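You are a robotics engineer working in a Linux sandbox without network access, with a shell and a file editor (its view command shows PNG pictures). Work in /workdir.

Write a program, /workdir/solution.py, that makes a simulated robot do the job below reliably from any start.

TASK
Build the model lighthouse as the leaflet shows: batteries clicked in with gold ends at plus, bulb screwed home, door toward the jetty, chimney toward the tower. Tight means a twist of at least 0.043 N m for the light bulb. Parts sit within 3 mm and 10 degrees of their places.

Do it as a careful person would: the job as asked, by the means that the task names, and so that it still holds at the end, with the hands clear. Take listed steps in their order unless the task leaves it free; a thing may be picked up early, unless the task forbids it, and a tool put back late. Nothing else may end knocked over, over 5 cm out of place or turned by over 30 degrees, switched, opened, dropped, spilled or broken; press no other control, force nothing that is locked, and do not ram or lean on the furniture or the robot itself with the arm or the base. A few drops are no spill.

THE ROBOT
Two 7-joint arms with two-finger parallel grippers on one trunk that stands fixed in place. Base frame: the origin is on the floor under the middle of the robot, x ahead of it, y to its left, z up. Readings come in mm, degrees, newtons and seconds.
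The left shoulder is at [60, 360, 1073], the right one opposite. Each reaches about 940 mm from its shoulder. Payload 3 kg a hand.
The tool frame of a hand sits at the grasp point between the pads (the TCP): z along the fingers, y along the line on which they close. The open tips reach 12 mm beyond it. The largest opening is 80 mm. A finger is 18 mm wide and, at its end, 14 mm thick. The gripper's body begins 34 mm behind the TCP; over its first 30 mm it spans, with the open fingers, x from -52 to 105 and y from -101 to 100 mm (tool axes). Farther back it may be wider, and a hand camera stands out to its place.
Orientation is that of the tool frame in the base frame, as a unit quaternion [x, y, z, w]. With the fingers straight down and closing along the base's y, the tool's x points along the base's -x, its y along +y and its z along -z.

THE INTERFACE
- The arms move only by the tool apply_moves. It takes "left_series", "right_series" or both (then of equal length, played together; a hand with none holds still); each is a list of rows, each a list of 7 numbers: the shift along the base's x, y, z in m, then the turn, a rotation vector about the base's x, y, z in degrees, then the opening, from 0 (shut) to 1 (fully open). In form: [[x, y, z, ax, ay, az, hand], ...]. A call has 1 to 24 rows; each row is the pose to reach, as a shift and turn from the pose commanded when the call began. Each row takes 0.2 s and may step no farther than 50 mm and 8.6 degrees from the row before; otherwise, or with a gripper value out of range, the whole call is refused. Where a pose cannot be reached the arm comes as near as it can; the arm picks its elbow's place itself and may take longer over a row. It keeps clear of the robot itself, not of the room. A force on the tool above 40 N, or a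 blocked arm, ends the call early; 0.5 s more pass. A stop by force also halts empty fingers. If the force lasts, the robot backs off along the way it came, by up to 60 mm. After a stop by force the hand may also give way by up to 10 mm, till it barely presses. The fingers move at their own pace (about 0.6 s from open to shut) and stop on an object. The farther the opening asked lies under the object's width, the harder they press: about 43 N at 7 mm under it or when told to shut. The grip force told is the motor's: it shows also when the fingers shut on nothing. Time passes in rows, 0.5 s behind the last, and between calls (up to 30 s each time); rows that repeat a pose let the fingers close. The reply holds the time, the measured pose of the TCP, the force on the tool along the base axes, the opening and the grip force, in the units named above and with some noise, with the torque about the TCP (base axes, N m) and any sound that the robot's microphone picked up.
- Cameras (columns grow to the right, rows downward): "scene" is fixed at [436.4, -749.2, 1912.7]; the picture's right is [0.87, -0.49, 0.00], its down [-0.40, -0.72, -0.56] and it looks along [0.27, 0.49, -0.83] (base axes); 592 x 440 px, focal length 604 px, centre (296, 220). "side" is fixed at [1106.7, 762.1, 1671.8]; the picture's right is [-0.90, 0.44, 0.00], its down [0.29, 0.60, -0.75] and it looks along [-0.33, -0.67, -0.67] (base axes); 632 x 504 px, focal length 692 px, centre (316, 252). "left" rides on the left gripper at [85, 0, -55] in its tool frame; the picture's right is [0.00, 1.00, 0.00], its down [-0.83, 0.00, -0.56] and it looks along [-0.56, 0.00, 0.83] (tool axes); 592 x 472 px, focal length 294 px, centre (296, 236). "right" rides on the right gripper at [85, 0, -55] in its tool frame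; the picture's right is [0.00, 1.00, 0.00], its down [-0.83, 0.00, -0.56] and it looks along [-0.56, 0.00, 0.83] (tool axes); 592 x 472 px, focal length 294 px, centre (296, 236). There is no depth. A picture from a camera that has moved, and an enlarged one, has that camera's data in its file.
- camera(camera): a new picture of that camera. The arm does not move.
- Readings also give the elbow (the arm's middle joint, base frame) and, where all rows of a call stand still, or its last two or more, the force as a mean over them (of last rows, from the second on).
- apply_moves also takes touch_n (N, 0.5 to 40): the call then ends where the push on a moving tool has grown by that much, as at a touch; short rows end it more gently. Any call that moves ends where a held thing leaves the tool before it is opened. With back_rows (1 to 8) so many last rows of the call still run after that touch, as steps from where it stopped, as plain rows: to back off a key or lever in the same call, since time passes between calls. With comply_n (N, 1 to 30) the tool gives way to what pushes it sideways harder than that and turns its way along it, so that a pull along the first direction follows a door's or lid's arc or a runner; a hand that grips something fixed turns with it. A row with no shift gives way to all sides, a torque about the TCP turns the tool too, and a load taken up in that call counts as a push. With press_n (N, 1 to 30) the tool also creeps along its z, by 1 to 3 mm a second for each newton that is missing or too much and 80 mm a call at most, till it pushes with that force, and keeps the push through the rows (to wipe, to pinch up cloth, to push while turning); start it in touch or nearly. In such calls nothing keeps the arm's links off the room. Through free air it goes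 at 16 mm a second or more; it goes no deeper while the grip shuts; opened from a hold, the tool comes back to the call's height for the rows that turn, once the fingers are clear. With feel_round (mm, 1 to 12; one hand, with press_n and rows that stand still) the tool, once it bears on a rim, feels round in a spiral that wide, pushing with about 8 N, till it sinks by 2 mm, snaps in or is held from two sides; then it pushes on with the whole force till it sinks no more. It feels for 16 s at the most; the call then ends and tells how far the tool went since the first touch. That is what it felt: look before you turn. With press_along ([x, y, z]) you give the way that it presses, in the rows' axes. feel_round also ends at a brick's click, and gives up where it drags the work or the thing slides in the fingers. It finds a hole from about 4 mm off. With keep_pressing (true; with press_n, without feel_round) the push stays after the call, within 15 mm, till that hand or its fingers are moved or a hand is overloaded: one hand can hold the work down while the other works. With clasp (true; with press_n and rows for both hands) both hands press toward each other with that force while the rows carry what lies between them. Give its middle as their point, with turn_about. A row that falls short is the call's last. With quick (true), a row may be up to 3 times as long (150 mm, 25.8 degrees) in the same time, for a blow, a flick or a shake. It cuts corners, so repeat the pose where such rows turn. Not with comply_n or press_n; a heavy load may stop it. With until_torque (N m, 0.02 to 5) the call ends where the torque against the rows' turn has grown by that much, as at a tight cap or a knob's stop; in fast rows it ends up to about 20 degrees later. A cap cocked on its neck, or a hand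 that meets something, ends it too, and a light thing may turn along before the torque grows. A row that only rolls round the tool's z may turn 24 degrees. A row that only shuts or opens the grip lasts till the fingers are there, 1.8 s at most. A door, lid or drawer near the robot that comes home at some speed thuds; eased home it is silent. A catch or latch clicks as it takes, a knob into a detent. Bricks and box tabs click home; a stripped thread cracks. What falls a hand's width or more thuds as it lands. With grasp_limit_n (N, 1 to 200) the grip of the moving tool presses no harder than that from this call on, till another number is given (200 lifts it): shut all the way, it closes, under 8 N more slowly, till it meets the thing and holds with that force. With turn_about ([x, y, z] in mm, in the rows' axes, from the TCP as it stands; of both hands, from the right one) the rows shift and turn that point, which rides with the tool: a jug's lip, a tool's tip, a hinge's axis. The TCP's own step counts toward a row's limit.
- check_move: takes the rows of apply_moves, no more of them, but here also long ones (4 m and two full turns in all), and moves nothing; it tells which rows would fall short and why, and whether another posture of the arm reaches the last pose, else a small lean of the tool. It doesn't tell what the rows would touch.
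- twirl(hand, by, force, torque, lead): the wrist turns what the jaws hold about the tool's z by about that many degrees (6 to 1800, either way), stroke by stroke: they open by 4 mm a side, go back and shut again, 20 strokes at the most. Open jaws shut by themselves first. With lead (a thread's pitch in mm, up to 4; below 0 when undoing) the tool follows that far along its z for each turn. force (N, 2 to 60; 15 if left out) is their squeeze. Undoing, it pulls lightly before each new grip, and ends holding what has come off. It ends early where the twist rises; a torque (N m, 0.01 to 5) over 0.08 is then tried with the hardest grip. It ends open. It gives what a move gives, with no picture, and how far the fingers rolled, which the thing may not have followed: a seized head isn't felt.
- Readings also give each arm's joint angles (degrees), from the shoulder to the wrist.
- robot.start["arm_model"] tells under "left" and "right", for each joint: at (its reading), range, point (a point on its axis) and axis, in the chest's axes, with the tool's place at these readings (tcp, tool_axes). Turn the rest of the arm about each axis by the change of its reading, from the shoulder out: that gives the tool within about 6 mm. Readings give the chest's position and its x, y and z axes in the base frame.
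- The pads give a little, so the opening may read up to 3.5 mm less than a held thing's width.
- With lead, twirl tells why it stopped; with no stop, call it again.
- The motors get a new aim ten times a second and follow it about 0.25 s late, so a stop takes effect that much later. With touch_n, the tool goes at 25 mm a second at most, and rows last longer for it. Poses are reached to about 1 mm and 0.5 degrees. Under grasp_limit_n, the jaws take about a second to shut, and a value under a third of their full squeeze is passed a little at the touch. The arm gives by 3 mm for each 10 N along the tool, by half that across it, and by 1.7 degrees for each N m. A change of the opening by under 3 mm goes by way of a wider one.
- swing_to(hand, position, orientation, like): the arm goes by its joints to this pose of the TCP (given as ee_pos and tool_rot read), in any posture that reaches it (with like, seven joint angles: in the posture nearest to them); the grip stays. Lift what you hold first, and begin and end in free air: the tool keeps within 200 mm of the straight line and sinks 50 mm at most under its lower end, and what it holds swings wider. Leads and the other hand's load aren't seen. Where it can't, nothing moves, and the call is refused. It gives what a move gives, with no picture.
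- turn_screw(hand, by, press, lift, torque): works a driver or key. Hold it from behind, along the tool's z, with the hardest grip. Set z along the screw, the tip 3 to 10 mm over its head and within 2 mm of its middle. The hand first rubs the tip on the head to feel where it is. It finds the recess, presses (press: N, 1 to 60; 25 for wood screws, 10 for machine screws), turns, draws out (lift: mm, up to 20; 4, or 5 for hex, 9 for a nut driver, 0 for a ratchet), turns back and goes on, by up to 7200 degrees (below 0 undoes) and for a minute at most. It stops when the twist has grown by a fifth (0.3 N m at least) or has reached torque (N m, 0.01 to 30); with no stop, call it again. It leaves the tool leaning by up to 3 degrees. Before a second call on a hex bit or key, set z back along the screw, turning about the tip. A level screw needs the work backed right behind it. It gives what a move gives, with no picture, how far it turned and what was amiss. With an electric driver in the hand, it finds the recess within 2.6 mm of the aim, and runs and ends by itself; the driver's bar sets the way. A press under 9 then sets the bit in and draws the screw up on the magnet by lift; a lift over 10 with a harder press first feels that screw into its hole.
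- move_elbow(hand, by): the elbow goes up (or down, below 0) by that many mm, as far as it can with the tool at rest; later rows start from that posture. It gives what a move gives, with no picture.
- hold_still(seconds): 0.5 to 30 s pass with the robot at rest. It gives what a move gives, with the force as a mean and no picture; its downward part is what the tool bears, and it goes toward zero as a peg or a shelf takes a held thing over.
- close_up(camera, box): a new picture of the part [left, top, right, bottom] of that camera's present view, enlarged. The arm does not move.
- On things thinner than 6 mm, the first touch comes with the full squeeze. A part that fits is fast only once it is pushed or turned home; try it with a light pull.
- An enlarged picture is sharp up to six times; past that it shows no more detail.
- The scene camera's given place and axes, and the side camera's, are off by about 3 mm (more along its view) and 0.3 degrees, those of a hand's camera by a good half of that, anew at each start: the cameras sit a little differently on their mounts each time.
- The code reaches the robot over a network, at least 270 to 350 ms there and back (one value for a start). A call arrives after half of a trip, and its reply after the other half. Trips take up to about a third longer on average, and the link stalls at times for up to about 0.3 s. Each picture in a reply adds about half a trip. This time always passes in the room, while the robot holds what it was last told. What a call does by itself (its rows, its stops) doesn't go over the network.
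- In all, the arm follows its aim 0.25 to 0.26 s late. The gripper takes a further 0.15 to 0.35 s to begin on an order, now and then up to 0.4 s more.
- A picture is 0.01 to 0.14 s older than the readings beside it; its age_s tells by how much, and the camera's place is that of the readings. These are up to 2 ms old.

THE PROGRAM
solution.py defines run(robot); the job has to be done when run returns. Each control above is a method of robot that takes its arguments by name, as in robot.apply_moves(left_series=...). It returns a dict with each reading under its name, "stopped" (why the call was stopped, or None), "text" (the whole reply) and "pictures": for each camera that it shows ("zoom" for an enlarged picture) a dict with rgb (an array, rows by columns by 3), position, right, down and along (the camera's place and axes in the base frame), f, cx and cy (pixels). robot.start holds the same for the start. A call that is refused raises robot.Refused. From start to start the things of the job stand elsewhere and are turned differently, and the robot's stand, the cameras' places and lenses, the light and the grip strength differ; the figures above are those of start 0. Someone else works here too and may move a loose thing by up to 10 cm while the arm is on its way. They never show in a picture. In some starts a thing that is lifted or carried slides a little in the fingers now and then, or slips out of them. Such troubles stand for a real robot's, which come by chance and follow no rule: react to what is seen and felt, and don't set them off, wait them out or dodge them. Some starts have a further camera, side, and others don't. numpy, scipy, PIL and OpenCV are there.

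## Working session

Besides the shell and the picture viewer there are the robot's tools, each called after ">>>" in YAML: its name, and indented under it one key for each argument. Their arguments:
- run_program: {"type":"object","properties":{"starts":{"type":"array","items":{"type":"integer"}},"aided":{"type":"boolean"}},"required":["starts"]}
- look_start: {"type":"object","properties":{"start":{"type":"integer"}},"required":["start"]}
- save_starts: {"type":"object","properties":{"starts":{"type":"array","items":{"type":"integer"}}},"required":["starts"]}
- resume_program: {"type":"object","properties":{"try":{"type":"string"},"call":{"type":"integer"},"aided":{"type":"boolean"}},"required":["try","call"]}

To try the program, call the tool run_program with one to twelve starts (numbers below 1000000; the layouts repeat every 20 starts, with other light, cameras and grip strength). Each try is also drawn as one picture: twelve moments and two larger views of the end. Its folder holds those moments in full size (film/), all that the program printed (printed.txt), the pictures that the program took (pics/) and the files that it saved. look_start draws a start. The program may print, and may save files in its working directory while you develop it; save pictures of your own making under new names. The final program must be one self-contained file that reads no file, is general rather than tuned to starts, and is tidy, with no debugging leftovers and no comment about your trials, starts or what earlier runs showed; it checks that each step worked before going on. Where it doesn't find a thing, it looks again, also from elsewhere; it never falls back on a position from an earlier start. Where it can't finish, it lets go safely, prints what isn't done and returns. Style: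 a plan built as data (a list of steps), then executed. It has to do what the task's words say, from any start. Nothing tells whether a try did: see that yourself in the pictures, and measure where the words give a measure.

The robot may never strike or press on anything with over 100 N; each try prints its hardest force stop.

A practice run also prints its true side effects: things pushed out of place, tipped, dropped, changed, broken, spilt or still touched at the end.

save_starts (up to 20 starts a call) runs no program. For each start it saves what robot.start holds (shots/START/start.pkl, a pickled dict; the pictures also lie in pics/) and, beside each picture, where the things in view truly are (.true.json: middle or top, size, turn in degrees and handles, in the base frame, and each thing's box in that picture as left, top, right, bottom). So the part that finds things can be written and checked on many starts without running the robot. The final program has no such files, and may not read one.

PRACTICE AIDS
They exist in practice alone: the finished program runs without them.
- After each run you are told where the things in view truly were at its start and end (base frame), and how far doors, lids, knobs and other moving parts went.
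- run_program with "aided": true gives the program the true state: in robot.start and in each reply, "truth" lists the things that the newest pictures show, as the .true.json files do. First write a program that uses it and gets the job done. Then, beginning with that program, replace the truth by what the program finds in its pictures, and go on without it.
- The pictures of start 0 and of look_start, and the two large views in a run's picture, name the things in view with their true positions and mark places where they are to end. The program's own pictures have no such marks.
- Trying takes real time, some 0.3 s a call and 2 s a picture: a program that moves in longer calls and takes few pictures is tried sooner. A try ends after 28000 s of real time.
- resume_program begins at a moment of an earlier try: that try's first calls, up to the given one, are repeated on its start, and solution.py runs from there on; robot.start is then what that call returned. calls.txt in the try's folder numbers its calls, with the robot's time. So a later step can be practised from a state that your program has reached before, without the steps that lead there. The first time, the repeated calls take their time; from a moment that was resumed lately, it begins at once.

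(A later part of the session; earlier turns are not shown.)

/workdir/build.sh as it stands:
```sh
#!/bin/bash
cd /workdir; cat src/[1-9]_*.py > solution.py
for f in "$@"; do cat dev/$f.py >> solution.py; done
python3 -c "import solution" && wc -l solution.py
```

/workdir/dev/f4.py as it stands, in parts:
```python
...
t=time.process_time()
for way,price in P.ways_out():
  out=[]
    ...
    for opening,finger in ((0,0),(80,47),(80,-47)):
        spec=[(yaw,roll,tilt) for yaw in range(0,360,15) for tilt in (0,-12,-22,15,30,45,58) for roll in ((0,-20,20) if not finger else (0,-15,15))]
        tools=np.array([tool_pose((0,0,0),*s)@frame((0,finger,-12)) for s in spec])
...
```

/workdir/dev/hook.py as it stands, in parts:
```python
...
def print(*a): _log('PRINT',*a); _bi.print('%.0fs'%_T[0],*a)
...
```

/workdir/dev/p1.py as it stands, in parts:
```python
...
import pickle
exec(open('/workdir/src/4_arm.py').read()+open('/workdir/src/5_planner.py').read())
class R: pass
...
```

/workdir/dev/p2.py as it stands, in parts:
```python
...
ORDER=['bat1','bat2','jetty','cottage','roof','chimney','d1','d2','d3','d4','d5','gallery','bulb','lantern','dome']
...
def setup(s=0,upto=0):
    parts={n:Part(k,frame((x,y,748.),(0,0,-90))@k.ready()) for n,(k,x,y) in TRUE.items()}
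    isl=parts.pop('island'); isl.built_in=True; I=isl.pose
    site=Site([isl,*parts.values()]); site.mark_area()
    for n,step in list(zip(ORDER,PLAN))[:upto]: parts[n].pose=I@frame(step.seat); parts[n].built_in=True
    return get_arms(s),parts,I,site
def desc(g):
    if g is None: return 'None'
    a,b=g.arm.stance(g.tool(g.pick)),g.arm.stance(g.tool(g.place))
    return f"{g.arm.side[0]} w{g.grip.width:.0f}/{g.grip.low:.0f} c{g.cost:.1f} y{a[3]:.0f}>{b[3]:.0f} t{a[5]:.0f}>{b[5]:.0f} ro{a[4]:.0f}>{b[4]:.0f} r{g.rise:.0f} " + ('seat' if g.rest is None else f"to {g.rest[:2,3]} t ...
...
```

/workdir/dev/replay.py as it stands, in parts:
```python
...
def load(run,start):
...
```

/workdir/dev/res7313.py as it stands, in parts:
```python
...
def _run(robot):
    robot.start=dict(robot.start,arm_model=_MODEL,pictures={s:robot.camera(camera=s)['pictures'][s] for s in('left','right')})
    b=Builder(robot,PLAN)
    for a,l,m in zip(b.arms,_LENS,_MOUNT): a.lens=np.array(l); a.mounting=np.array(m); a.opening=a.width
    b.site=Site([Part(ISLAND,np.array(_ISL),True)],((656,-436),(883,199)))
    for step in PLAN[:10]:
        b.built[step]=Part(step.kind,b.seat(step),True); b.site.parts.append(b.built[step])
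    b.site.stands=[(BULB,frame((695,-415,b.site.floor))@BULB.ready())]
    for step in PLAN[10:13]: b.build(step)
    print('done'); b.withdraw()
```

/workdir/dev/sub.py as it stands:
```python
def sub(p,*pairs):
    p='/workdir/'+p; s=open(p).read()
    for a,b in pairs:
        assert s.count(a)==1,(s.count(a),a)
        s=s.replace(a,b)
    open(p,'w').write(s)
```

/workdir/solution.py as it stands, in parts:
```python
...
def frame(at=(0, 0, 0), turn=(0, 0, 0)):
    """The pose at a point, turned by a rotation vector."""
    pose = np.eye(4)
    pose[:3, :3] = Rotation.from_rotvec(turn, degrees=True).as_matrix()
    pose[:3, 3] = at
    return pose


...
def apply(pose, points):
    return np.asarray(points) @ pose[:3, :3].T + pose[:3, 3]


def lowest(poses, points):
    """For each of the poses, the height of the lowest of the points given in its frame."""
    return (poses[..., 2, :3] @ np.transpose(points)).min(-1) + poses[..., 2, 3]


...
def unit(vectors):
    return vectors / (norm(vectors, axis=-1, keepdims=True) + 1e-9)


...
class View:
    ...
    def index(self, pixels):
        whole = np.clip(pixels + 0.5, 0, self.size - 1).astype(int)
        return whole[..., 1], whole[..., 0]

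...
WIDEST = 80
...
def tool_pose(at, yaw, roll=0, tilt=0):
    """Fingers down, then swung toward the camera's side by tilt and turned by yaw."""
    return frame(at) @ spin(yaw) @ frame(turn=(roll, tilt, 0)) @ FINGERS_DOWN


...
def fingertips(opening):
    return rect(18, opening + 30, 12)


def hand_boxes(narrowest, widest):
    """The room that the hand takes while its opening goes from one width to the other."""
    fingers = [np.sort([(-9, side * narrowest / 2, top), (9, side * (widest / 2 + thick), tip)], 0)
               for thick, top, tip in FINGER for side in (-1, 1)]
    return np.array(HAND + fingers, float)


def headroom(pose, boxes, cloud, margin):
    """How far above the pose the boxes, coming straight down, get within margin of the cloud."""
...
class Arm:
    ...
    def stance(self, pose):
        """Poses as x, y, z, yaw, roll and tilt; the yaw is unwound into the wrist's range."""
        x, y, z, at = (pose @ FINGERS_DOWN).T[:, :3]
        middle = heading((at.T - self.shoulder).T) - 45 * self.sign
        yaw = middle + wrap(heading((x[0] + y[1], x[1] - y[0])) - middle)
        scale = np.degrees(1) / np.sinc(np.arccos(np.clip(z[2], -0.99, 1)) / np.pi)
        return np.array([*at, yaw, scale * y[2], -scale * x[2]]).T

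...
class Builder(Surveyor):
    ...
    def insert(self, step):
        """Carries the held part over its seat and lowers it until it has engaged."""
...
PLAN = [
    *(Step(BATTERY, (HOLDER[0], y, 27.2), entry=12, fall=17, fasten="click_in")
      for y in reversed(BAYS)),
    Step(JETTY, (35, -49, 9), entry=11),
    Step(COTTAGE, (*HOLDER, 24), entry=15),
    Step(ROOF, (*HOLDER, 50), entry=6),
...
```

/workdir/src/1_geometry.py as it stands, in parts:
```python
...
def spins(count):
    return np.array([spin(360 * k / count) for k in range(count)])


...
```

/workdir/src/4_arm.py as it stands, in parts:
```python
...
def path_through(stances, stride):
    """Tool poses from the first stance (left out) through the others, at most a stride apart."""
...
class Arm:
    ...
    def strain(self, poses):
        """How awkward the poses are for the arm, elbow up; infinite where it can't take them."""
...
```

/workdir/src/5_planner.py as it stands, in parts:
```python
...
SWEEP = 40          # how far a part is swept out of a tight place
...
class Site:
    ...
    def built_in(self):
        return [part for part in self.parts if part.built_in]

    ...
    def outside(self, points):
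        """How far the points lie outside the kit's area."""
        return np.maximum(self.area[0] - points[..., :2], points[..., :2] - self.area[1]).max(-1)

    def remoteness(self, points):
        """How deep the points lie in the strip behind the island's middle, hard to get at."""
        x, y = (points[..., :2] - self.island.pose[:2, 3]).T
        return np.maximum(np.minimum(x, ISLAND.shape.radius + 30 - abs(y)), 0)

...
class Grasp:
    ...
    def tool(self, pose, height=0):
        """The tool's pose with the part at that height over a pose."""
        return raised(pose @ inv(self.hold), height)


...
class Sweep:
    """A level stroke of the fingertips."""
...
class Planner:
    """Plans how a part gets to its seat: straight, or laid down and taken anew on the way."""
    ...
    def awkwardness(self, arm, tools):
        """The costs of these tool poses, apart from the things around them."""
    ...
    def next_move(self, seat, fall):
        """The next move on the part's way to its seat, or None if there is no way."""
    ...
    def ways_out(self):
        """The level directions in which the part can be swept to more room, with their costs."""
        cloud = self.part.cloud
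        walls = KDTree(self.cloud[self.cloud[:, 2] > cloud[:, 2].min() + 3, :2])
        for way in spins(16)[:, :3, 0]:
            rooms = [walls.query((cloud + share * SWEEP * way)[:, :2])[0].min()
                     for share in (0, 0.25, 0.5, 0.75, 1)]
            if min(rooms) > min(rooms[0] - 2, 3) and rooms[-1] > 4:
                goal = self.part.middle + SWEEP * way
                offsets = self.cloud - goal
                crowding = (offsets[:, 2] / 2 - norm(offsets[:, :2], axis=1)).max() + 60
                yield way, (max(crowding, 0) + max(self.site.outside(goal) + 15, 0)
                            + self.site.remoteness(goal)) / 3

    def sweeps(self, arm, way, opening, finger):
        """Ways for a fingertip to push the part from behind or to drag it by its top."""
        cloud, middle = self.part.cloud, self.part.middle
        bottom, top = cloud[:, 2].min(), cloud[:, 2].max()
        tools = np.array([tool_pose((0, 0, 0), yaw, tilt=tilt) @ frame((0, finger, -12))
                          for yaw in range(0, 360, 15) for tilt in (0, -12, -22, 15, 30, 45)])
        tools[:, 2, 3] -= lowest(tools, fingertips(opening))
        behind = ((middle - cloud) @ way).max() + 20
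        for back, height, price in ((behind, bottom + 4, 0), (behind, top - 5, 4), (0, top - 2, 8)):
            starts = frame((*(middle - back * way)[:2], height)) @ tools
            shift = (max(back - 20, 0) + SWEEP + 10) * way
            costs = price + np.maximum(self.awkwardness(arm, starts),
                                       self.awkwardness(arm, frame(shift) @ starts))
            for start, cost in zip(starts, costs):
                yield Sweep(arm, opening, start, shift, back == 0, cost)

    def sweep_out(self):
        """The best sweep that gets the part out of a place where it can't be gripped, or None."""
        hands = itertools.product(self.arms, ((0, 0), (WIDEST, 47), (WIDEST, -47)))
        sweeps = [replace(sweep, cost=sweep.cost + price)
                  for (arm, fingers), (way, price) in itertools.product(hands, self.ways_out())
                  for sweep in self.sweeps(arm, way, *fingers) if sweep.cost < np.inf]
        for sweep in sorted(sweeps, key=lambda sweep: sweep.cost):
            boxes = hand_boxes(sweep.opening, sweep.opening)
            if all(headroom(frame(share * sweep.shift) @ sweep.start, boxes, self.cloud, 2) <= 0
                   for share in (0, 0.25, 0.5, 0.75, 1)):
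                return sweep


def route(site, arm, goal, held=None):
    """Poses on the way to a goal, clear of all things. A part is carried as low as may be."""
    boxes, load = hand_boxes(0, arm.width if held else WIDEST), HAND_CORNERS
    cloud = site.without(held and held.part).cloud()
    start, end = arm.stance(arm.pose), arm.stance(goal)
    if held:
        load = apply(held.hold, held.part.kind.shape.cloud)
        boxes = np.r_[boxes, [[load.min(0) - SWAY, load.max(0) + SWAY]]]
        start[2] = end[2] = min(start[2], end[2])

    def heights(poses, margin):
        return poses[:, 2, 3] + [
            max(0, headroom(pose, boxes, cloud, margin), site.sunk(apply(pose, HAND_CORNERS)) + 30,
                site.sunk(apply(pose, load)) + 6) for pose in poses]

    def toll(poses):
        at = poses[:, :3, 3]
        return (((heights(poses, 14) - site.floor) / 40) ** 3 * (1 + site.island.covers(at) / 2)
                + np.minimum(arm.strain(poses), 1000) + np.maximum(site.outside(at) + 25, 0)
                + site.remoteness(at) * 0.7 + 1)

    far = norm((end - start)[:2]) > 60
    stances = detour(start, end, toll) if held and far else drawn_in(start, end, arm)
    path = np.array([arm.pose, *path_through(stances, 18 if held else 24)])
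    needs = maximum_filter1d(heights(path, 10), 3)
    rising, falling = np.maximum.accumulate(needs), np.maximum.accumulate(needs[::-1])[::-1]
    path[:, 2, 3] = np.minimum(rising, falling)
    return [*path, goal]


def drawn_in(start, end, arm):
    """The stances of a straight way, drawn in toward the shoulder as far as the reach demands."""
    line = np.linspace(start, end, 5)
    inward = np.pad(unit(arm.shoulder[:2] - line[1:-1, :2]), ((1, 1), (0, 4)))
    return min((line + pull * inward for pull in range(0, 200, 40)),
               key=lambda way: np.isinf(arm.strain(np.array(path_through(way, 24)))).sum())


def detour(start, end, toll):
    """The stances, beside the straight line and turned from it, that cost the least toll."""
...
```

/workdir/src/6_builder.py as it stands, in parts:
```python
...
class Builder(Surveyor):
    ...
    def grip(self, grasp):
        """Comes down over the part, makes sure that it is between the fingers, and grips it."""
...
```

```bash
cd /workdir && python3 - <<'E'
import sys; sys.path.insert(0,'dev')
from sub import sub
s=open('src/5_planner.py').read()
i=s.index('    def sweeps(self'); j=s.index('def route(')
new='''    def sweeps(self, arm, way, opening, finger):
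        """Ways for a fingertip to push the part from behind or, failing that, to drag it."""
        cloud, middle = self.part.cloud, self.part.middle
        bottom, top, rim = cloud[:, 2].min(), cloud[:, 2].max(), ((middle - cloud) @ way).max()
        stances = itertools.product(range(0, 360, 15), np.unique([0, -15 * np.sign(finger)]),
                                    (0, -12, -22, 15, 30, 45))
        tools = np.array([tool_pose((0, 0, 0), *stance) for stance in stances])
        tools = tools @ frame((0, finger, -12))
        tools[:, 2, 3] -= lowest(tools, fingertips(opening))
        pushes = [(rim + gap, bottom + 4 + share * (top - bottom - 9), 4 * share + (20 - gap) / 6)
                  for gap in (20, 12, 5) for share in (0, 0.7, 1)]
        for back, height, price in [*pushes, (0, top - 2, 20)]:
            starts = frame((*(middle - back * way)[:2], height)) @ tools
            shift = (max(back - rim, 0) + SWEEP) * way
            costs = price + np.maximum(self.awkwardness(arm, starts),
                                       self.awkwardness(arm, frame(shift) @ starts))
            for k in np.flatnonzero(costs < np.inf):
                yield Sweep(arm, opening, starts[k], shift, back == 0, costs[k])

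    def sweep_out(self):
        """The best sweep that gets the part out of a place where it can't be gripped, or None."""
        hands = itertools.product(self.arms, ((0, 0), (WIDEST, 47), (WIDEST, -47)))
        sweeps = [(sweep.cost + price, sweep)
                  for (arm, fingers), (way, price) in itertools.product(hands, self.ways_out())
                  for sweep in self.sweeps(arm, way, *fingers)]
        for _, sweep in sorted(sweeps, key=lambda priced: priced[0]):
            boxes = hand_boxes(sweep.opening, sweep.opening)
            if (all(headroom(frame(share * sweep.shift) @ sweep.start, boxes, self.cloud, 2) <= 0
                    for share in (0, 0.25, 0.5, 0.75, 1))
                    and (sweep.drags or headroom(sweep.start, boxes, self.part.cloud, 2) <= 0)):
                return sweep


'''
open('src/5_planner.py','w').write(s[:i]+new+s[j:])
E
awk 'length>100' src/*.py; cd dev; cat > f5.py <<'E'
from p2 import *
arms,parts,I,site=setup(0,10); part=parts['d5']; K=part.kind; step=PLAN[10]
base=pickle.load(open('f1.pkl','rb'))
for d in ((0,0,0),(-3,2,0),(-2,-3,0),(2,2,0)):
    part.pose=frame(d)@base; t=time.process_time()
    w=Planner(site,arms,part).sweep_out(); tips=apply(w.start,fingertips(w.opening))
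    print(d,w.arm.side,w.opening,w.arm.stance(w.start),w.shift,w.drags,'%.1f'%w.cost,'low corner',tips[tips[:,2].argmin()],'%.1fs'%(time.process_time()-t))
part.pose=frame((*(base[:2,3]+40*unit(w.shift)[:2]),748)); print(desc(Planner(site,arms,part).next_move(I@frame(step.seat),step.fall)))
E
python3 f5.py; sed -i 's/    for step in PLAN\[10:13\]: b.build(step)/    with suppress(Trouble):\n        for step in PLAN[10:13]: b.build(step)/' res7313.py; cd ..; ./build.sh hook res7313 att; tail -5 solution.py
```

```text
(0, 0, 0) left 80 [ 799.8   -5.4  794.8 -150.    15.    -0. ] [-17.2  41.6   0. ] False 11.1 low corner [767.   33.4 769. ] 7.7s
(-3, 2, 0) left 80 [ 799.5   -9.8  794.8 -150.    15.    -0. ] [-19.9  48.    0. ] False 10.0 low corner [766.7  29.  769. ] 7.8s
(-2, -3, 0) left 80 [ 797.8   -8.4  794.8 -150.    15.    -0. ] [-17.2  41.6   0. ] False 11.0 low corner [765.   30.4 769. ] 9.1s
(2, 2, 0) left 80 [ 801.8   -3.4  777.7 -150.    15.    -0. ] [-17.2  41.6   0. ] False 8.6 low corner [769.   35.4 751.9] 6.9s
l w36/11 c13.9 y-50>-50 t-24>-24 ro0>0 r4 seat
1969 solution.py
    b.site.stands=[(BULB,frame((695,-415,b.site.floor))@BULB.ready())]
    with suppress(Trouble):
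        for step in PLAN[10:13]: b.build(step)
    print('done'); b.withdraw()
ATTEMPTS=4
```

```bash
cd /workdir && sed -i 's/np.unique(\[0, -15 \* np.sign(finger)\])/np.unique([0, 15 * np.sign(finger)])/' src/5_planner.py && cd dev && python3 f5.py; sed -e 's/((0,-20,20) if not finger else (0,-15,15))/((0,-12,12,-25,25) if not finger else np.sign(finger)*np.array((0,10,20,30,40)))/' -e 's/for way,price in P.ways_out():/for way,price in [w for w in P.ways_out() if heading(w[0])>40]:/' -e 's/(0,-12,-22,15,30,45,58)/(0,-12,-22,-32,15,30,45,58)/' f4.py > f6.py; timeout 250 python3 f6.py
```

```text
(0, 0, 0) left 0 [811.8 -14.9 794.1 105.    0.   45. ] [-15.3  37.    0. ] True 24.3 low corner [826.8 -13.1 779.3] 12.7s
(-3, 2, 0) left 0 [808.8 -12.9 794.1 105.    0.   45. ] [-15.3  37.    0. ] True 24.0 low corner [823.8 -11.1 779.3] 11.2s
(-2, -3, 0) left 0 [809.8 -17.9 794.1 105.    0.   45. ] [-15.3  37.    0. ] True 24.3 low corner [824.8 -16.1 779.3] 12.5s
(2, 2, 0) left 0 [813.8 -12.9 794.1 105.    0.   45. ] [-15.3  37.    0. ] True 24.4 low corner [828.8 -11.1 779.3] 11.5s
l w36/11 c13.9 y-50>-50 t-24>-24 ro0>0 r4 seat
[(0, np.float64(33.6)), (22, np.float64(26.8)), (45, np.float64(22.0)), (68, np.float64(20.0)), (90, np.float64(21.2)), (112, np.float64(25.6)), (135, np.float64(32.8)), (-45, np.float64(49.7)), (-22, np.float64(41.5))]
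45
    9
    (np.float64(4.0), 80, 47, (90, np.int64(0), 58), 10, 775, True)
    (np.float64(5.3), 80, 47, (105, np.int64(10), 58), 10, 775, True)
    (np.float64(7.1), 80, -47, (120, np.int64(0), 58), 4, 775, True)
    (np.float64(8.8), 80, -47, (105, np.int64(-20), 58), 4, 775, True)
    (np.float64(9.2), 80, 47, (105, np.int64(20), 58), 10, 775, True)
    (np.float64(10.5), 80, -47, (90, np.int64(-30), 45), 4, 775, True)
68
    4
    (np.float64(7.5), 80, 47, (90, np.int64(10), 58), 10, 775, True)
    (np.float64(11.1), 80, -47, (90, np.int64(-30), 58), 4, 775, True)
    (np.float64(13.4), 80, 47, (240, np.int64(40), -32), 4, 775, True)
    (np.float64(13.4), 80, 47, (240, np.int64(40), -32), 10, 775, True)
90
    3
    (np.float64(7.6), 0, 0, (90, -12, 58), 4, 775, True)
    (np.float64(7.7), 0, 0, (90, -12, 58), 10, 775, True)
    (np.float64(11.8), 80, -47, (90, np.int64(-30), 58), 4, 775, True)
112
    0
135
    0
33.703702922
```

```bash
cd /workdir && python3 - <<'E'
import sys; sys.path.insert(0,'dev')
from sub import sub
sub('src/5_planner.py',
('''        """The level directions in which the part can be swept to more room, with their costs."""
        cloud = self.part.cloud
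        walls = KDTree(self.cloud[self.cloud[:, 2] > cloud[:, 2].min() + 3, :2])
        for way in spins(16)[:, :3, 0]:
            rooms = [walls.query((cloud + share * SWEEP * way)[:, :2])[0].min()
                     for share in (0, 0.25, 0.5, 0.75, 1)]
            if min(rooms) > min(rooms[0] - 2, 3) and rooms[-1] > 4:
                goal = self.part.middle + SWEEP * way
                offsets = self.cloud - goal
                crowding = (offsets[:, 2] / 2 - norm(offsets[:, :2], axis=1)).max() + 60
                yield way, (max(crowding, 0) + max(self.site.outside(goal) + 15, 0)
                            + self.site.remoteness(goal)) / 3
''','''        """The level directions in which the part can be swept to more room, with their costs.

        It may nudge loose neighbours on its way, at a price, but nothing that is built in.
        """
        cloud, fixed = self.part.cloud, replace(self.site, parts=self.site.built_in()).cloud()

        def passes(obstacles, way):
            walls = KDTree(obstacles[obstacles[:, 2] > cloud[:, 2].min() + 3, :2])
            rooms = [walls.query((cloud + share * SWEEP * way)[:, :2])[0].min()
                     for share in (0, 0.25, 0.5, 0.75, 1)]
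            return min(rooms) > min(rooms[0] - 2, 3) and rooms[-1] > 4

        for way in filter(partial(passes, fixed), spins(16)[:, :3, 0]):
            goal = self.part.middle + SWEEP * way
            offsets = fixed - goal
            crowding = (offsets[:, 2] / 2 - norm(offsets[:, :2], axis=1)).max() + 60
            yield way, (max(crowding, 0) + max(self.site.outside(goal) + 15, 0)
                        + self.site.remoteness(goal)) / 3 + 8 * (not passes(self.cloud, way))
'''),
('''        stances = itertools.product(range(0, 360, 15), np.unique([0, 15 * np.sign(finger)]),
                                    (0, -12, -22, 15, 30, 45))
''','''        rolls = (0, 12 * np.sign(finger)) if finger else (0, -12, 12)
        stances = itertools.product(range(0, 360, 15), rolls, (0, -12, -22, 15, 30, 45, 58))
'''),
('for gap in (20, 12, 5) for','for gap in (20, 9) for'))
E
awk 'length>100' src/*.py; cd dev; sed -i 's/((0,0,0),(-3,2,0),(-2,-3,0),(2,2,0))/((0,0,0),(-3,2,0),(-1,0,0))/' f5.py; timeout 280 python3 f5.py
```

```text
(0, 0, 0) left 0 [811.9 -43.8 792.6  90.  -12.   58. ] [ 0. 49.  0.] False 13.5 low corner [800.1 -50.5 776.3] 31.9s
(-3, 2, 0) left 0 [820.5 -39.  792.6  90.  -12.   58. ] [-18.8  45.3   0. ] False 14.0 low corner [808.7 -45.7 776.3] 29.7s
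(-1, 0, 0) left 0 [810.9 -43.8 792.6  90.  -12.   58. ] [ 0. 49.  0.] False 13.4 low corner [799.1 -50.5 776.3] 34.2s
None
```

```bash
cd /workdir && echo "ATTEMPTS=5" > dev/att.py && ./build.sh hook res7313 att
```

```text
1975 solution.py
```

>>> resume_program:
  try: "039_start7313"
  call: 387

```text
start 7313: the program ran to its end; ended at 1360 s after 139 calls; force stops 0; side effects: none; picture: runs/044_start7313/film.png
truly, at the start (base frame, mm): cottage middle [845.0, -290.0, 764.0], turned -90.0 degrees; cottage roof middle [755.0, -292.0, 768.0], turned -90.0 degrees; chimney middle [687.0, -355.0, 761.0], turned -90.0 degrees; jetty middle [683.0, -280.0, 754.0], turned -90.0 degrees; widest tower drum middle [850.0, 95.0, 760.0], turned -90.0 degrees; wide tower drum middle [760.0, 30.0, 760.0], turned -90.0 degrees; middling tower drum middle [825.0, 170.0, 760.0], turned -90.0 degrees; narrow tower drum middle [760.0, 108.0, 760.0], turned -90.0 degrees; narrowest tower drum middle [747.0, 175.0, 760.0], turned -90.0 degrees; gallery middle [850.0, 8.0, 755.0], turned -90.0 degrees; lantern middle [840.0, -390.0, 765.0], turned -90.0 degrees; lantern dome middle [765.0, -392.0, 766.0], turned -90.0 degrees; battery middle [690.0, 130.0, 756.0], turned -90.0 degrees; battery middle [690.0, 40.0, 756.0], turned -90.0 degrees; light bulb middle [695.0, -415.0, 766.0], turned -90.0 degrees; orange t-shirt middle [717.0, 315.0, 765.0]
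truly, at the end (base frame, mm): cottage middle [760.0, -161.0, 788.0], turned -90.0 degrees; cottage roof middle [759.0, -162.0, 818.0], turned -90.0 degrees; chimney middle [759.0, -144.0, 841.0], turned -89.0 degrees; jetty middle [692.0, -154.0, 763.0], turned -90.0 degrees; widest tower drum middle [760.0, -68.0, 784.0], turned -71.0 degrees; wide tower drum middle [760.0, -69.0, 808.0], turned -80.0 degrees; middling tower drum middle [761.0, -68.0, 832.0], turned -141.0 degrees; narrow tower drum middle [761.0, -68.0, 856.0], turned -171.0 degrees; narrowest tower drum middle [815.0, -8.0, 760.0], turned -37.0 degrees; gallery middle [688.0, 88.0, 755.0], turned 17.0 degrees; lantern middle [840.0, -390.0, 765.0], turned -90.0 degrees; lantern dome middle [765.0, -392.0, 766.0], turned -90.0 degrees; light bulb middle [695.0, -415.0, 766.0], turned -90.0 degrees; teal t-shirt middle [698.0, -555.0, 762.0]; orange t-shirt middle [717.0, 315.0, 765.0]
1001s narrowest drum, attempt 1: the left arm stays 63 mm short of its aim
1066s narrowest drum, attempt 2: no hand can take it from where it lies to its seat
1207s narrowest drum, attempt 3: the left arm hasn't got near its aim
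1276s narrowest drum, attempt 4: the left arm hasn't got near its aim
1326s narrowest drum, attempt 5: the left arm hasn't got near its aim
1326s done
```

```bash
cd /workdir && cp backup/solution_run039.py solution.py && grep -E " mv |PRINT|PLAN" runs/044_start7313/log.txt | grep -v -E "mv r|park" | cut -c1-250 | sed 's/F \[[^]]*\] //' | head -90
```

```text
926/2     mv l __init__<__init__<__init__<_run [ 449.1  451.7 1052.8  -90.3    0.2   -0.1] w 5.8 J [-26, -25, 12, 147, 6, 58, -108]
957/11     mv l move<travel [ 664.2   89.2  924.5 -192.2   -0.1   39.7] w 5.8 J [-7, 28, 28, 115, -93, 13, -90]
959/12     mv l move<travel [ 695.8   38.   898.8 -206.7    0.1   44.9] w 5.8 J [-4, 40, 28, 101, -111, 6, -88]
994/14     mv l move<travel [ 721.5  -23.3  904.4 -248.8   10.5   56.3] w 80.1 J [-33, 99, 83, 92, -66, 32, -209] left hand out of reach, approached as far as the arm can: row 9 (row 9: joint 2, 7 at its end (1 is at the shoulder)
995/15     mv l settle<sweep_out [ 722.4  -25.5  899.7 -248.6   10.8   55.9] w 80.1 J [-32, 99, 83, 91, -66, 32, -209] left hand out of reach, approached as far as the arm can: row 1 (row 1: joint 2, 7 at its end (1 is at the shoul
996/16     mv l settle<sweep_out [ 722.   -27.3  894.  -248.6   10.8   55.9] w 80.1 J [-32, 99, 82, 91, -66, 32, -209] left hand out of reach, approached as far as the arm can: row 1 (row 1: joint 2, 7 at its end (1 is at the sho
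998/17     mv l settle<sweep_out [ 721.8  -28.1  891.4 -248.6   10.8   55.9] w 80.1 J [-32, 99, 82, 90, -66, 31, -209] left hand out of reach, approached as far as the arm can: row 1 (row 1: joint 2, 7 at its end (1 is at the should
999/18     mv l settle<sweep_out [ 722.2  -29.5  889.1 -248.4   10.9   55.5] w 80.1 J [-32, 99, 82, 90, -66, 32, -209] left hand out of reach, approached as far as the arm can: row 1 (row 1: joint 2, 7 at its end (1 is at the sho
1000/19     mv l settle<sweep_out [ 722.3  -29.6  886.9 -248.4   10.9   55.5] w 80.1 J [-32, 99, 82, 90, -66, 32, -209] left hand out of reach, approached as far as the arm can: row 1 (row 1: joint 2, 7 at its end (1 is at the sho
1001/20     mv l settle<sweep_out [ 722.8  -30.4  885.  -248.1   10.4   55.3] w 80.1 J [-31, 99, 82, 90, -67, 31, -208] left hand out of reach, approached as far as the arm can: row 1 (row 1: joint 2, 7 at its end (1 is at the sho
1001/20 PRINT narrowest drum, attempt 1: the left arm stays 63 mm short of its aim
1003/21     mv l lift<free_hands [ 721.8  -30.3  913.9 -248.2   10.6   55.3] w 80.1 J [-31, 93, 80, 92, -61, 29, -208]
1052/25     mv l move<travel [723.2  80.6 929.   45.2  -8.3  43.6] w 0.0 J [4, 52, 14, 65, 31, 82, 50]
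1055/26     mv l move<travel [812.7 -41.8 850.3  90.  -11.5  58. ] w 0.0 J [11, 68, 21, 58, 56, 40, 64]
1057/27     mv l settle<sweep_out [812.3 -42.  819.9  90.  -12.3  57.9] w 0.0 J [11, 72, 22, 55, 56, 38, 62]
1060/28     mv l sweep_out<bring [811.9 -41.3 790.9  90.3 -11.9  58.2] w 0.0 J [12, 77, 22, 51, 56, 39, 61]
1064/29     mv l sweep_out<bring [811.5   7.3 790.7  90.3 -11.9  58.2] w 0.0 J [6, 72, 23, 60, 58, 40, 56]
1066/30     mv l lift<sweep_out [811.6   7.6 849.8  90.3 -11.9  58.2] w 0.0 J [5, 64, 23, 66, 58, 40, 58]
1066/30 PRINT narrowest drum, attempt 2: no hand can take it from where it lies to its seat
1068/31     mv l set_opening<free_hands<build [811.6   7.7 849.8  90.3 -11.9  58.2] w 5.9 J [5, 64, 23, 66, 58, 40, 58]
1070/32     mv l lift<free_hands [811.3   7.5 879.7  90.3 -11.9  58.2] w 5.9 J [5, 60, 23, 68, 58, 40, 60]
1106/45 PLAN gallery left 6 cost 10.7 rise 0.0 [ 864.7   30.8  771.2 -210.    -0.    33. ] [664.3  88.7 771.2 -90.    0.   33. ] relay
1126/48     mv l move<travel [ 759.8  132.8  894.3 -180.1   -0.3   24.7] w 18.2 J [8, 37, 11, 99, -34, 23, -136]
1128/49     mv l move<travel [ 863.    29.   828.9 -209.7   -0.1   33. ] w 18.2 J [6, 72, 26, 56, -34, 24, -174]
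1132/51     mv l settle<grip [ 861.7   31.7  782.  -210.3   -0.    33. ] w 18.2 J [7, 78, 26, 52, -34, 23, -176]
1133/52     mv l settle<grip [ 862.3   32.3  782.1 -209.8   -0.    32.9] w 18.2 J [8, 78, 26, 51, -34, 23, -176]
1135/53     mv l grip<_c [ 864.    32.6  771.  -209.8   -0.    32.9] w 18.2 J [8, 81, 26, 48, -34, 23, -177]
1138/55     mv l set_opening<grip<_c [ 864.    32.7  773.3 -209.6    0.3   33.3] w 4.7 J [8, 80, 26, 49, -34, 23, -177]
1148/56     mv l move<travel [ 720.1  123.3  792.  -116.7    0.1   33.2] w 4.4 J [41, 52, -19, 88, -26, 46, -69]
1150/57     mv l move<travel [664.5  90.9 791.9 -90.3  -0.3  33.1] w 4.4 J [45, 53, -18, 82, -15, 65, -50]
1153/58     mv l set_down<bring [664.8  89.1 776.8 -89.3   0.9  33.1] w 4.0 J [45, 55, -18, 82, -15, 63, -48] stopped in row 8 (left hand): the force on the tool changed by as much as was asked; the commanded pose now lies on the ro
1155/59     mv l set_opening<let_go<set_down [664.6  89.2 775.8 -89.3   0.9  33.1] w 13.2 J [45, 55, -18, 82, -15, 63, -48]
1157/60     mv l lift<let_go [664.1  89.8 820.  -89.3   0.9  33.1] w 13.2 J [45, 50, -18, 84, -16, 66, -49]
1157/61 PLAN narrowest drum left 36.3 cost 7.8 rise 0.0 [812.4  -3.5 771.8 100.   -0.   33.1] [ 755.7  -68.8  893.7 -170.     0.    33. ] seat
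1164/62     mv l move<travel [703.6  54.2 829.9  52.6   0.2  33.2] w 51.9 J [29, 56, -17, 71, 47, 75, 50]
1167/63     mv l move<travel [812.7  -5.3 833.3  99.7  -0.3  33. ] w 51.9 J [31, 68, -18, 53, 58, 53, 93]
1170/65     mv l settle<grip [811.9  -1.8 787.6 100.2   0.1  33. ] w 51.9 J [30, 74, -17, 49, 58, 51, 92]
1171/66     mv l settle<grip [812.4  -2.5 788.5 100.2   0.1  33. ] w 51.9 J [30, 74, -17, 48, 58, 52, 93]
1173/67     mv l settle<grip [811.3  -2.5 789.6 100.1  -0.2  33.5] w 51.9 J [30, 73, -16, 50, 58, 51, 92]
1174/68     mv l settle<grip [812.1  -1.6 788.8  99.5  -0.4  32.8] w 51.9 J [30, 74, -17, 49, 58, 51, 92]
1176/69     mv l settle<grip [811.4  -2.4 788.9 100.1   0.1  33.1] w 51.9 J [30, 73, -17, 49, 58, 51, 92]
1178/70     mv l grip<_c [812.9  -2.6 770.8 100.1   0.1  33.1] w 51.9 J [29, 77, -16, 46, 58, 51, 93]
1181/72     mv l set_opening<grip<_c [812.7  -2.7 770.7 100.1   0.1  33.1] w 34.5 J [29, 77, -16, 46, 58, 51, 93]
1192/73     mv l move<travel [749.7  50.  893.4  50.8  -0.2  33.3] w 34.5 J [24, 64, -16, 46, 44, 88, 57]
1193/74     mv l move<travel [748.3  51.9 893.1  43.9  -0.1  33.3] w 34.5 J [20, 75, -13, 25, 41, 98, 58] left hand out of reach, approached as far as the arm can: row 2 (row 2: the arm is stretched; short by 1.0 mm and 8.0 degrees
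1194/75     mv l move<travel [748.3  51.7 893.2  43.9  -0.1  33.3] w 34.5 J [20, 75, -13, 25, 41, 98, 58] left hand out of reach, approached as far as the arm can: row 1 (row 1: the arm is stretched; short by 0.0 mm and 7.0 degrees
1198/76     mv l move<travel [ 747.4   51.1  893.5 -213.1   -0.2   33.2] w 34.5 J [70, 57, -55, 95, 88, 36, 119] left hand out of reach, approached as far as the arm can: row 15 (row 15: joint 7 at its end (1 is at the shoulder); 
1200/77     mv l move<travel [ 747.1   51.3  893.4 -213.1   -0.1   33.1] w 34.5 J [70, 57, -55, 95, 88, 36, 119] left hand out of reach, approached as far as the arm can: row 1 (row 1: joint 7 at its end (1 is at the shoulder); sho
1204/78     mv l move<travel [706.1  35.  904.8  24.9   0.   33. ] w 34.5 J [30, 75, -39, 27, 59, 110, 40] left hand out of reach, approached as far as the arm can: row 19 (row 19: the arm is stretched; short by 2.0 mm and 6.0 deg
1206/79     mv l move<travel [705.2  33.9 904.4  24.4   0.   33. ] w 34.5 J [29, 76, -39, 25, 59, 110, 41] left hand out of reach, approached as far as the arm can: row 1 (row 1: the arm is stretched; short by 2.0 mm and 6.0 degree
1207/80     mv l move<travel [705.3  33.9 904.6  24.4   0.   33. ] w 34.5 J [29, 76, -39, 25, 59, 110, 41] left hand out of reach, approached as far as the arm can: row 1 (row 1: the arm is stretched; short by 12.0 mm and 0.0 deg
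1207/81 PRINT narrowest drum, attempt 3: the left arm hasn't got near its aim
1210/82     mv l holds<free_hands<build<_run [705.3  33.9 904.6  24.4   0.   33. ] w 34.5 J [29, 76, -39, 25, 59, 110, 41]
1220/83     mv l move<travel [812.1  -1.8 828.8 100.3  -0.1  33.3] w 34.5 J [40, 73, -39, 52, 78, 60, 90]
1222/84     mv l move<travel [811.8  -1.2 791.1 100.1  -0.2  33.5] w 34.5 J [38, 77, -37, 49, 79, 58, 89]
1225/85     mv l set_down<free_hands [812.2  -3.7 771.1 100.1  -0.2  33.5] w 34.5 J [37, 80, -36, 45, 79, 57, 90]
1226/86     mv l set_opening<let_go<set_down [811.6  -3.2 768.9 100.3  -0.   33.2] w 43.9 J [37, 81, -36, 45, 78, 57, 90]
1229/87     mv l lift<let_go [811.3  -3.2 813.8 100.3  -0.   33.2] w 43.9 J [39, 74, -36, 51, 77, 59, 90]
1232/89     mv l lift<free_hands [811.6  -2.3 843.8 100.3   0.   33.3] w 43.9 J [40, 71, -37, 54, 75, 60, 90]
1232/89 PLAN narrowest drum left 36.3 cost 7.8 rise 0.0 [812.6  -3.1 771.8 100.   -0.   33.1] [ 755.7  -68.8  893.7 -170.     0.    33. ] seat
1235/90     mv l move<travel [812.2  -3.3 831.5 100.3   0.   33.3] w 52.5 J [39, 72, -36, 52, 76, 60, 90]
1238/92     mv l settle<grip [812.9  -1.7 789.2  99.6  -0.3  32.9] w 52.5 J [37, 77, -34, 47, 75, 58, 90]
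1239/93     mv l settle<grip [812.9  -3.2 789.4 100.1   0.1  33.1] w 52.5 J [37, 78, -34, 47, 76, 58, 90]
1241/94     mv l settle<grip [812.3  -2.4 788.  100.1   0.1  33.1] w 52.5 J [37, 78, -35, 48, 76, 58, 90]
1242/95     mv l settle<grip [812.5  -3.2 788.7  99.9  -0.4  32.9] w 52.5 J [38, 78, -35, 48, 76, 58, 90]
1244/96     mv l settle<grip [812.8  -3.1 789.2 100.1   0.   33.1] w 52.5 J [37, 78, -35, 47, 76, 58, 90]
1245/97     mv l settle<grip [812.9  -3.1 789.2 100.1   0.   33.1] w 52.5 J [37, 78, -35, 47, 76, 58, 90]
1248/98     mv l grip<_c [811.9  -2.5 771.4 100.1   0.   33.1] w 52.5 J [36, 80, -34, 45, 76, 57, 90]
1251/100     mv l set_opening<grip<_c [811.9  -2.5 771.4 100.1   0.   33.1] w 34.3 J [36, 80, -34, 45, 76, 57, 90]
1262/101     mv l move<travel [751.4  50.1 894.9  58.1  -0.   33.2] w 34.2 J [34, 64, -37, 53, 64, 89, 57]
1263/102     mv l move<travel [750.   51.4 895.4  44.9  -0.1  33.1] w 34.2 J [24, 77, -32, 24, 59, 101, 57] left hand out of reach, approached as far as the arm can: row 3 (row 3: the arm is stretched; short by 1.0 mm and 9.0 degre
1264/103     mv l move<travel [750.   51.3 895.5  44.9  -0.1  33.1] w 34.2 J [24, 77, -32, 24, 59, 101, 57] left hand out of reach, approached as far as the arm can: row 1 (row 1: the arm is stretched; short by 1.0 mm and 7.0 degree
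1268/104     mv l move<travel [ 748.4   51.1  895.7 -213.2   -0.1   33.2] w 34.2 J [70, 58, -56, 94, 89, 37, 119] left hand out of reach, approached as far as the arm can: row 15 (row 15: joint 7 at its end (1 is at the shoulder); 
1270/105     mv l move<travel [ 748.6   51.3  895.8 -213.1    0.    33.4] w 34.2 J [70, 58, -56, 94, 89, 37, 119] left hand out of reach, approached as far as the arm can: row 1 (row 1: joint 7 at its end (1 is at the shoulder); sho
1271/106     mv l move<travel [ 748.6   51.3  895.8 -213.1    0.    33.4] w 34.2 J [70, 58, -56, 94, 89, 37, 119] left hand out of reach, approached as far as the arm can: row 1 (row 1: joint 7 at its end (1 is at the shoulder); sho
1275/107     mv l move<travel [737.7  16.1 895.2  44.7  -0.1  33.4] w 34.2 J [28, 79, -42, 23, 69, 102, 58] left hand out of reach, approached as far as the arm can: row 16 (row 16: the arm is stretched; short by 3.0 mm and 6.0 deg
1276/108     mv l move<travel [738.5  16.4 896.7  44.8  -0.2  33.3] w 34.2 J [28, 78, -42, 24, 69, 101, 58] left hand out of reach, approached as far as the arm can: row 1 (row 1: the arm is stretched; short by 11.0 mm and 0.0 degre
1276/109 PRINT narrowest drum, attempt 4: the left arm hasn't got near its aim
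1279/110     mv l holds<free_hands<build<_run [738.3  16.3 896.7  44.8  -0.1  33.2] w 34.2 J [28, 78, -41, 24, 69, 101, 58]
1288/111     mv l move<travel [812.2  -1.9 792.4 100.1  -0.   33.5] w 34.2 J [38, 77, -38, 49, 80, 59, 89]
1289/112     mv l move<travel [812.2  -1.8 792.4 100.1  -0.   33.5] w 34.2 J [38, 78, -38, 49, 80, 59, 89]
1291/113     mv l set_down<free_hands [813.1  -2.4 771.4 100.1  -0.   33.5] w 34.2 J [37, 81, -37, 45, 79, 58, 90] stopped in row 9 (left hand): the force on the tool changed by as much as was asked; the commanded pose now lies on t
1293/114     mv l set_opening<let_go<set_down [813.1  -2.4 771.4 100.1  -0.   33.5] w 43.6 J [37, 81, -37, 45, 79, 58, 90]
1296/115     mv l lift<let_go [813.5  -2.2 816.  100.1  -0.   33.5] w 43.6 J [39, 75, -37, 50, 78, 60, 90]
1299/117     mv l lift<free_hands [812.   -2.6 846.9 100.1  -0.   33.5] w 43.6 J [40, 71, -38, 54, 76, 61, 90]
1299/117 PLAN narrowest drum left 36.3 cost 7.9 rise 0.0 [813.8  -2.6 771.8 100.   -0.   33.1] [ 755.7  -68.8  893.7 -170.     0.    33. ] seat
1302/118     mv l move<travel [814.9  -2.9 830.3 100.1   0.3  33. ] w 52.4 J [38, 73, -37, 50, 76, 61, 91]
1305/120     mv l settle<grip [814.   -1.7 789.9  99.9  -0.4  33. ] w 52.4 J [37, 78, -35, 48, 76, 58, 90]
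1306/121     mv l settle<grip [814.   -3.  789.1 100.    0.   33.4] w 52.4 J [37, 78, -35, 47, 76, 58, 90]
1308/122     mv l grip<_c [814.   -2.7 772.3 100.1  -0.2  32.9] w 52.4 J [36, 81, -34, 44, 76, 57, 91]
```

```bash
cd /workdir && python3 - <<'E'
import sys; sys.path.insert(0,'dev')
from sub import sub
sub('src/5_planner.py',
('''    stances = detour(start, end, toll) if held and far else drawn_in(start, end, arm)
''','''    ways = [detour(start, end, toll)] if held and far else []
    stances = min(ways + drawn_in(start, end, arm),
                  key=lambda way: np.isinf(arm.strain(np.array(path_through(way, 24)))).sum())
'''),
('''    """The stances of a straight way, drawn in toward the shoulder as far as the reach demands."""
''','''    """The stances of the straight way, and of ways drawn in ever farther toward the shoulder."""
'''),
('''    return min((line + pull * inward for pull in range(0, 200, 40)),
               key=lambda way: np.isinf(arm.strain(np.array(path_through(way, 24)))).sum())
''','''    return [line + pull * inward for pull in range(0, 240, 40)]
'''))
E
awk 'length>100' src/*.py; cd dev; cat > f7.py <<'E'
from p2 import *
import p2
_d=p2.detour; LAST=[]
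def d(s,e,t):
    w=_d(s,e,t); LAST[:]=[w]; return w
p2.detour=d
def show(n,site,g,h):
    LAST.clear(); g.arm.pose=g.tool(g.pick); g.arm.width=g.grip.width
    R=np.array(route(site,g.arm,g.tool(g.place,h),g))
    bad=lambda P:int(np.isinf(g.arm.strain(np.array(P))).sum())
    print(n,desc(g),'detour bad',bad(path_through(LAST[0],24)) if LAST else '-','route bad',bad(R),'zmax %.0f'%R[:,2,3].max(),flush=True)
    return R
arms,parts,I,site=setup(7313,10); part=parts['d5']; step=PLAN[10]
part.pose=frame((815,-8,748)); parts['gallery'].pose=frame((688,88,748))
g=Planner(site,arms,part).next_move(I@frame(step.seat),step.fall)
R=show('case',site,g,step.entry+22); print(g.arm.stance(R)[::4], g.arm.strain(R)[::4])
arms,parts,I,site=setup(7313)
for n,step in zip(ORDER,PLAN):
    seat=I@frame(step.seat)
    for k in range(4):
        g=Planner(site,arms,parts[n]).next_move(seat,step.fall)
        show(n,site,g,20 if g.rest is not None else step.entry+22)
        if g.rest is None: break
        parts[n].pose=g.rest
    parts[n].pose=seat; parts[n].built_in=True
E
timeout 250 python3 f7.py
```

```text
case l w36/11 c8.0 y100>-170 t33>33 ro0>0 r0 seat detour bad 18 route bad 1 zmax 968
[[ 814.4   -4.8  901.5  100.     0.    33. ]
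 [ 750.3   20.4  901.5   77.5    0.    33. ]
 [ 686.3   45.6  901.5   55.     0.    33. ]
 [ 622.2   70.8  901.5   32.5    0.    33. ]
 [ 617.4   66.2  901.5    5.5    0.    33. ]
 [ 612.5   61.6  901.5  -21.5    0.    33. ]
 [ 607.7   57.   901.5  -48.5    0.    33. ]
 [ 603.    52.4  901.5  -75.5    0.    33. ]
 [ 598.2   47.7  901.5 -102.5    0.    33. ]
 [ 655.9    5.5  901.5 -127.     0.    33. ]
 [ 713.5  -36.8  955.2 -151.6    0.    33. ]
 [ 756.8  -68.6  950.  -170.     0.    33. ]] [inf 0.5 0.2 0.1 0.  0.  0.  0.  0.  0.  0.  0.1]
bat1 r w14/4 c22.0 y90>90 t-0>-0 ro0>0 r0 to [690.  11.] tilt 0>0 detour bad - route bad 0 zmax 793
bat1 r w14/2 c4.0 y90>90 t-0>-0 ro0>0 r14 seat detour bad 0 route bad 0 zmax 878
bat2 l w50/4 c16.5 y-180>-180 t15>15 ro-0>-0 r0 to [690.  69.] tilt 0>0 detour bad 0 route bad 0 zmax 792
bat2 r w14/2 c6.7 y90>90 t-0>-0 ro0>0 r17 seat detour bad 0 route bad 0 zmax 875
jetty r w74/3 c4.0 y0>0 t-0>-0 ro0>0 r0 seat detour bad 0 route bad 0 zmax 821
cottage r w56/14 c4.0 y90>90 t-0>-0 ro0>0 r0 seat detour bad 0 route bad 0 zmax 835
roof r w58/8 c4.0 y90>90 t-0>-0 ro0>0 r0 seat detour bad 0 route bad 0 zmax 846
chimney r w14/9 c1.0 y90>90 t-0>-0 ro0>0 r0 seat detour bad 0 route bad 0 zmax 881
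d1 l w56/11 c8.1 y-190>-180 t28>28 ro0>0 r76 seat detour bad 0 route bad 0 zmax 969
d2 l w51/11 c5.8 y-60>-50 t-22>-22 ro0>0 r54 seat detour bad 0 route bad 0 zmax 962
d3 l w46/11 c3.6 y-140>-190 t22>22 ro0>0 r30 seat detour bad 0 route bad 0 zmax 961
d4 l w41/11 c2.4 y-110>-190 t22>22 ro0>0 r6 seat detour bad 0 route bad 0 zmax 960
d5 l w36/11 c2.1 y-80>-190 t22>22 ro0>0 r0 seat detour bad 0 route bad 0 zmax 959
gallery l w6/8 c18.4 y-210>-110 t33>33 ro0>0 r0 to [771.  132.1] tilt 0>0 detour bad 0 route bad 0 zmax 821
gallery l w54/3 c2.1 y-120>-190 t22>22 ro0>0 r0 seat detour bad 0 route bad 0 zmax 954
bulb r w18/15 c6.4 y-60>70 t-0>-0 ro0>0 r0 seat detour bad 0 route bad 0 zmax 954
lantern r w38/15 c2.3 y-10>60 t-8>-8 ro0>0 r0 seat detour bad 0 route bad 0 zmax 975
dome r w44/6 c2.8 y50>150 t8>8 ro0>0 r0 seat detour bad 0 route bad 0 zmax 977
```

```bash
cd /workdir && ./build.sh && wc -l solution.py && python3 -c "import ast;ast.parse(open('solution.py').read());print('ok')" && grep -n -i -E "hook|debug|truth|open\(|pickle|imwrite|save" solution.py | head; awk 'length>100' solution.py | wc -l; diff <(cat backup/solution_run039.py) solution.py | wc -l
```

```text
1886 solution.py
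1886 solution.py
ok
0
134
```

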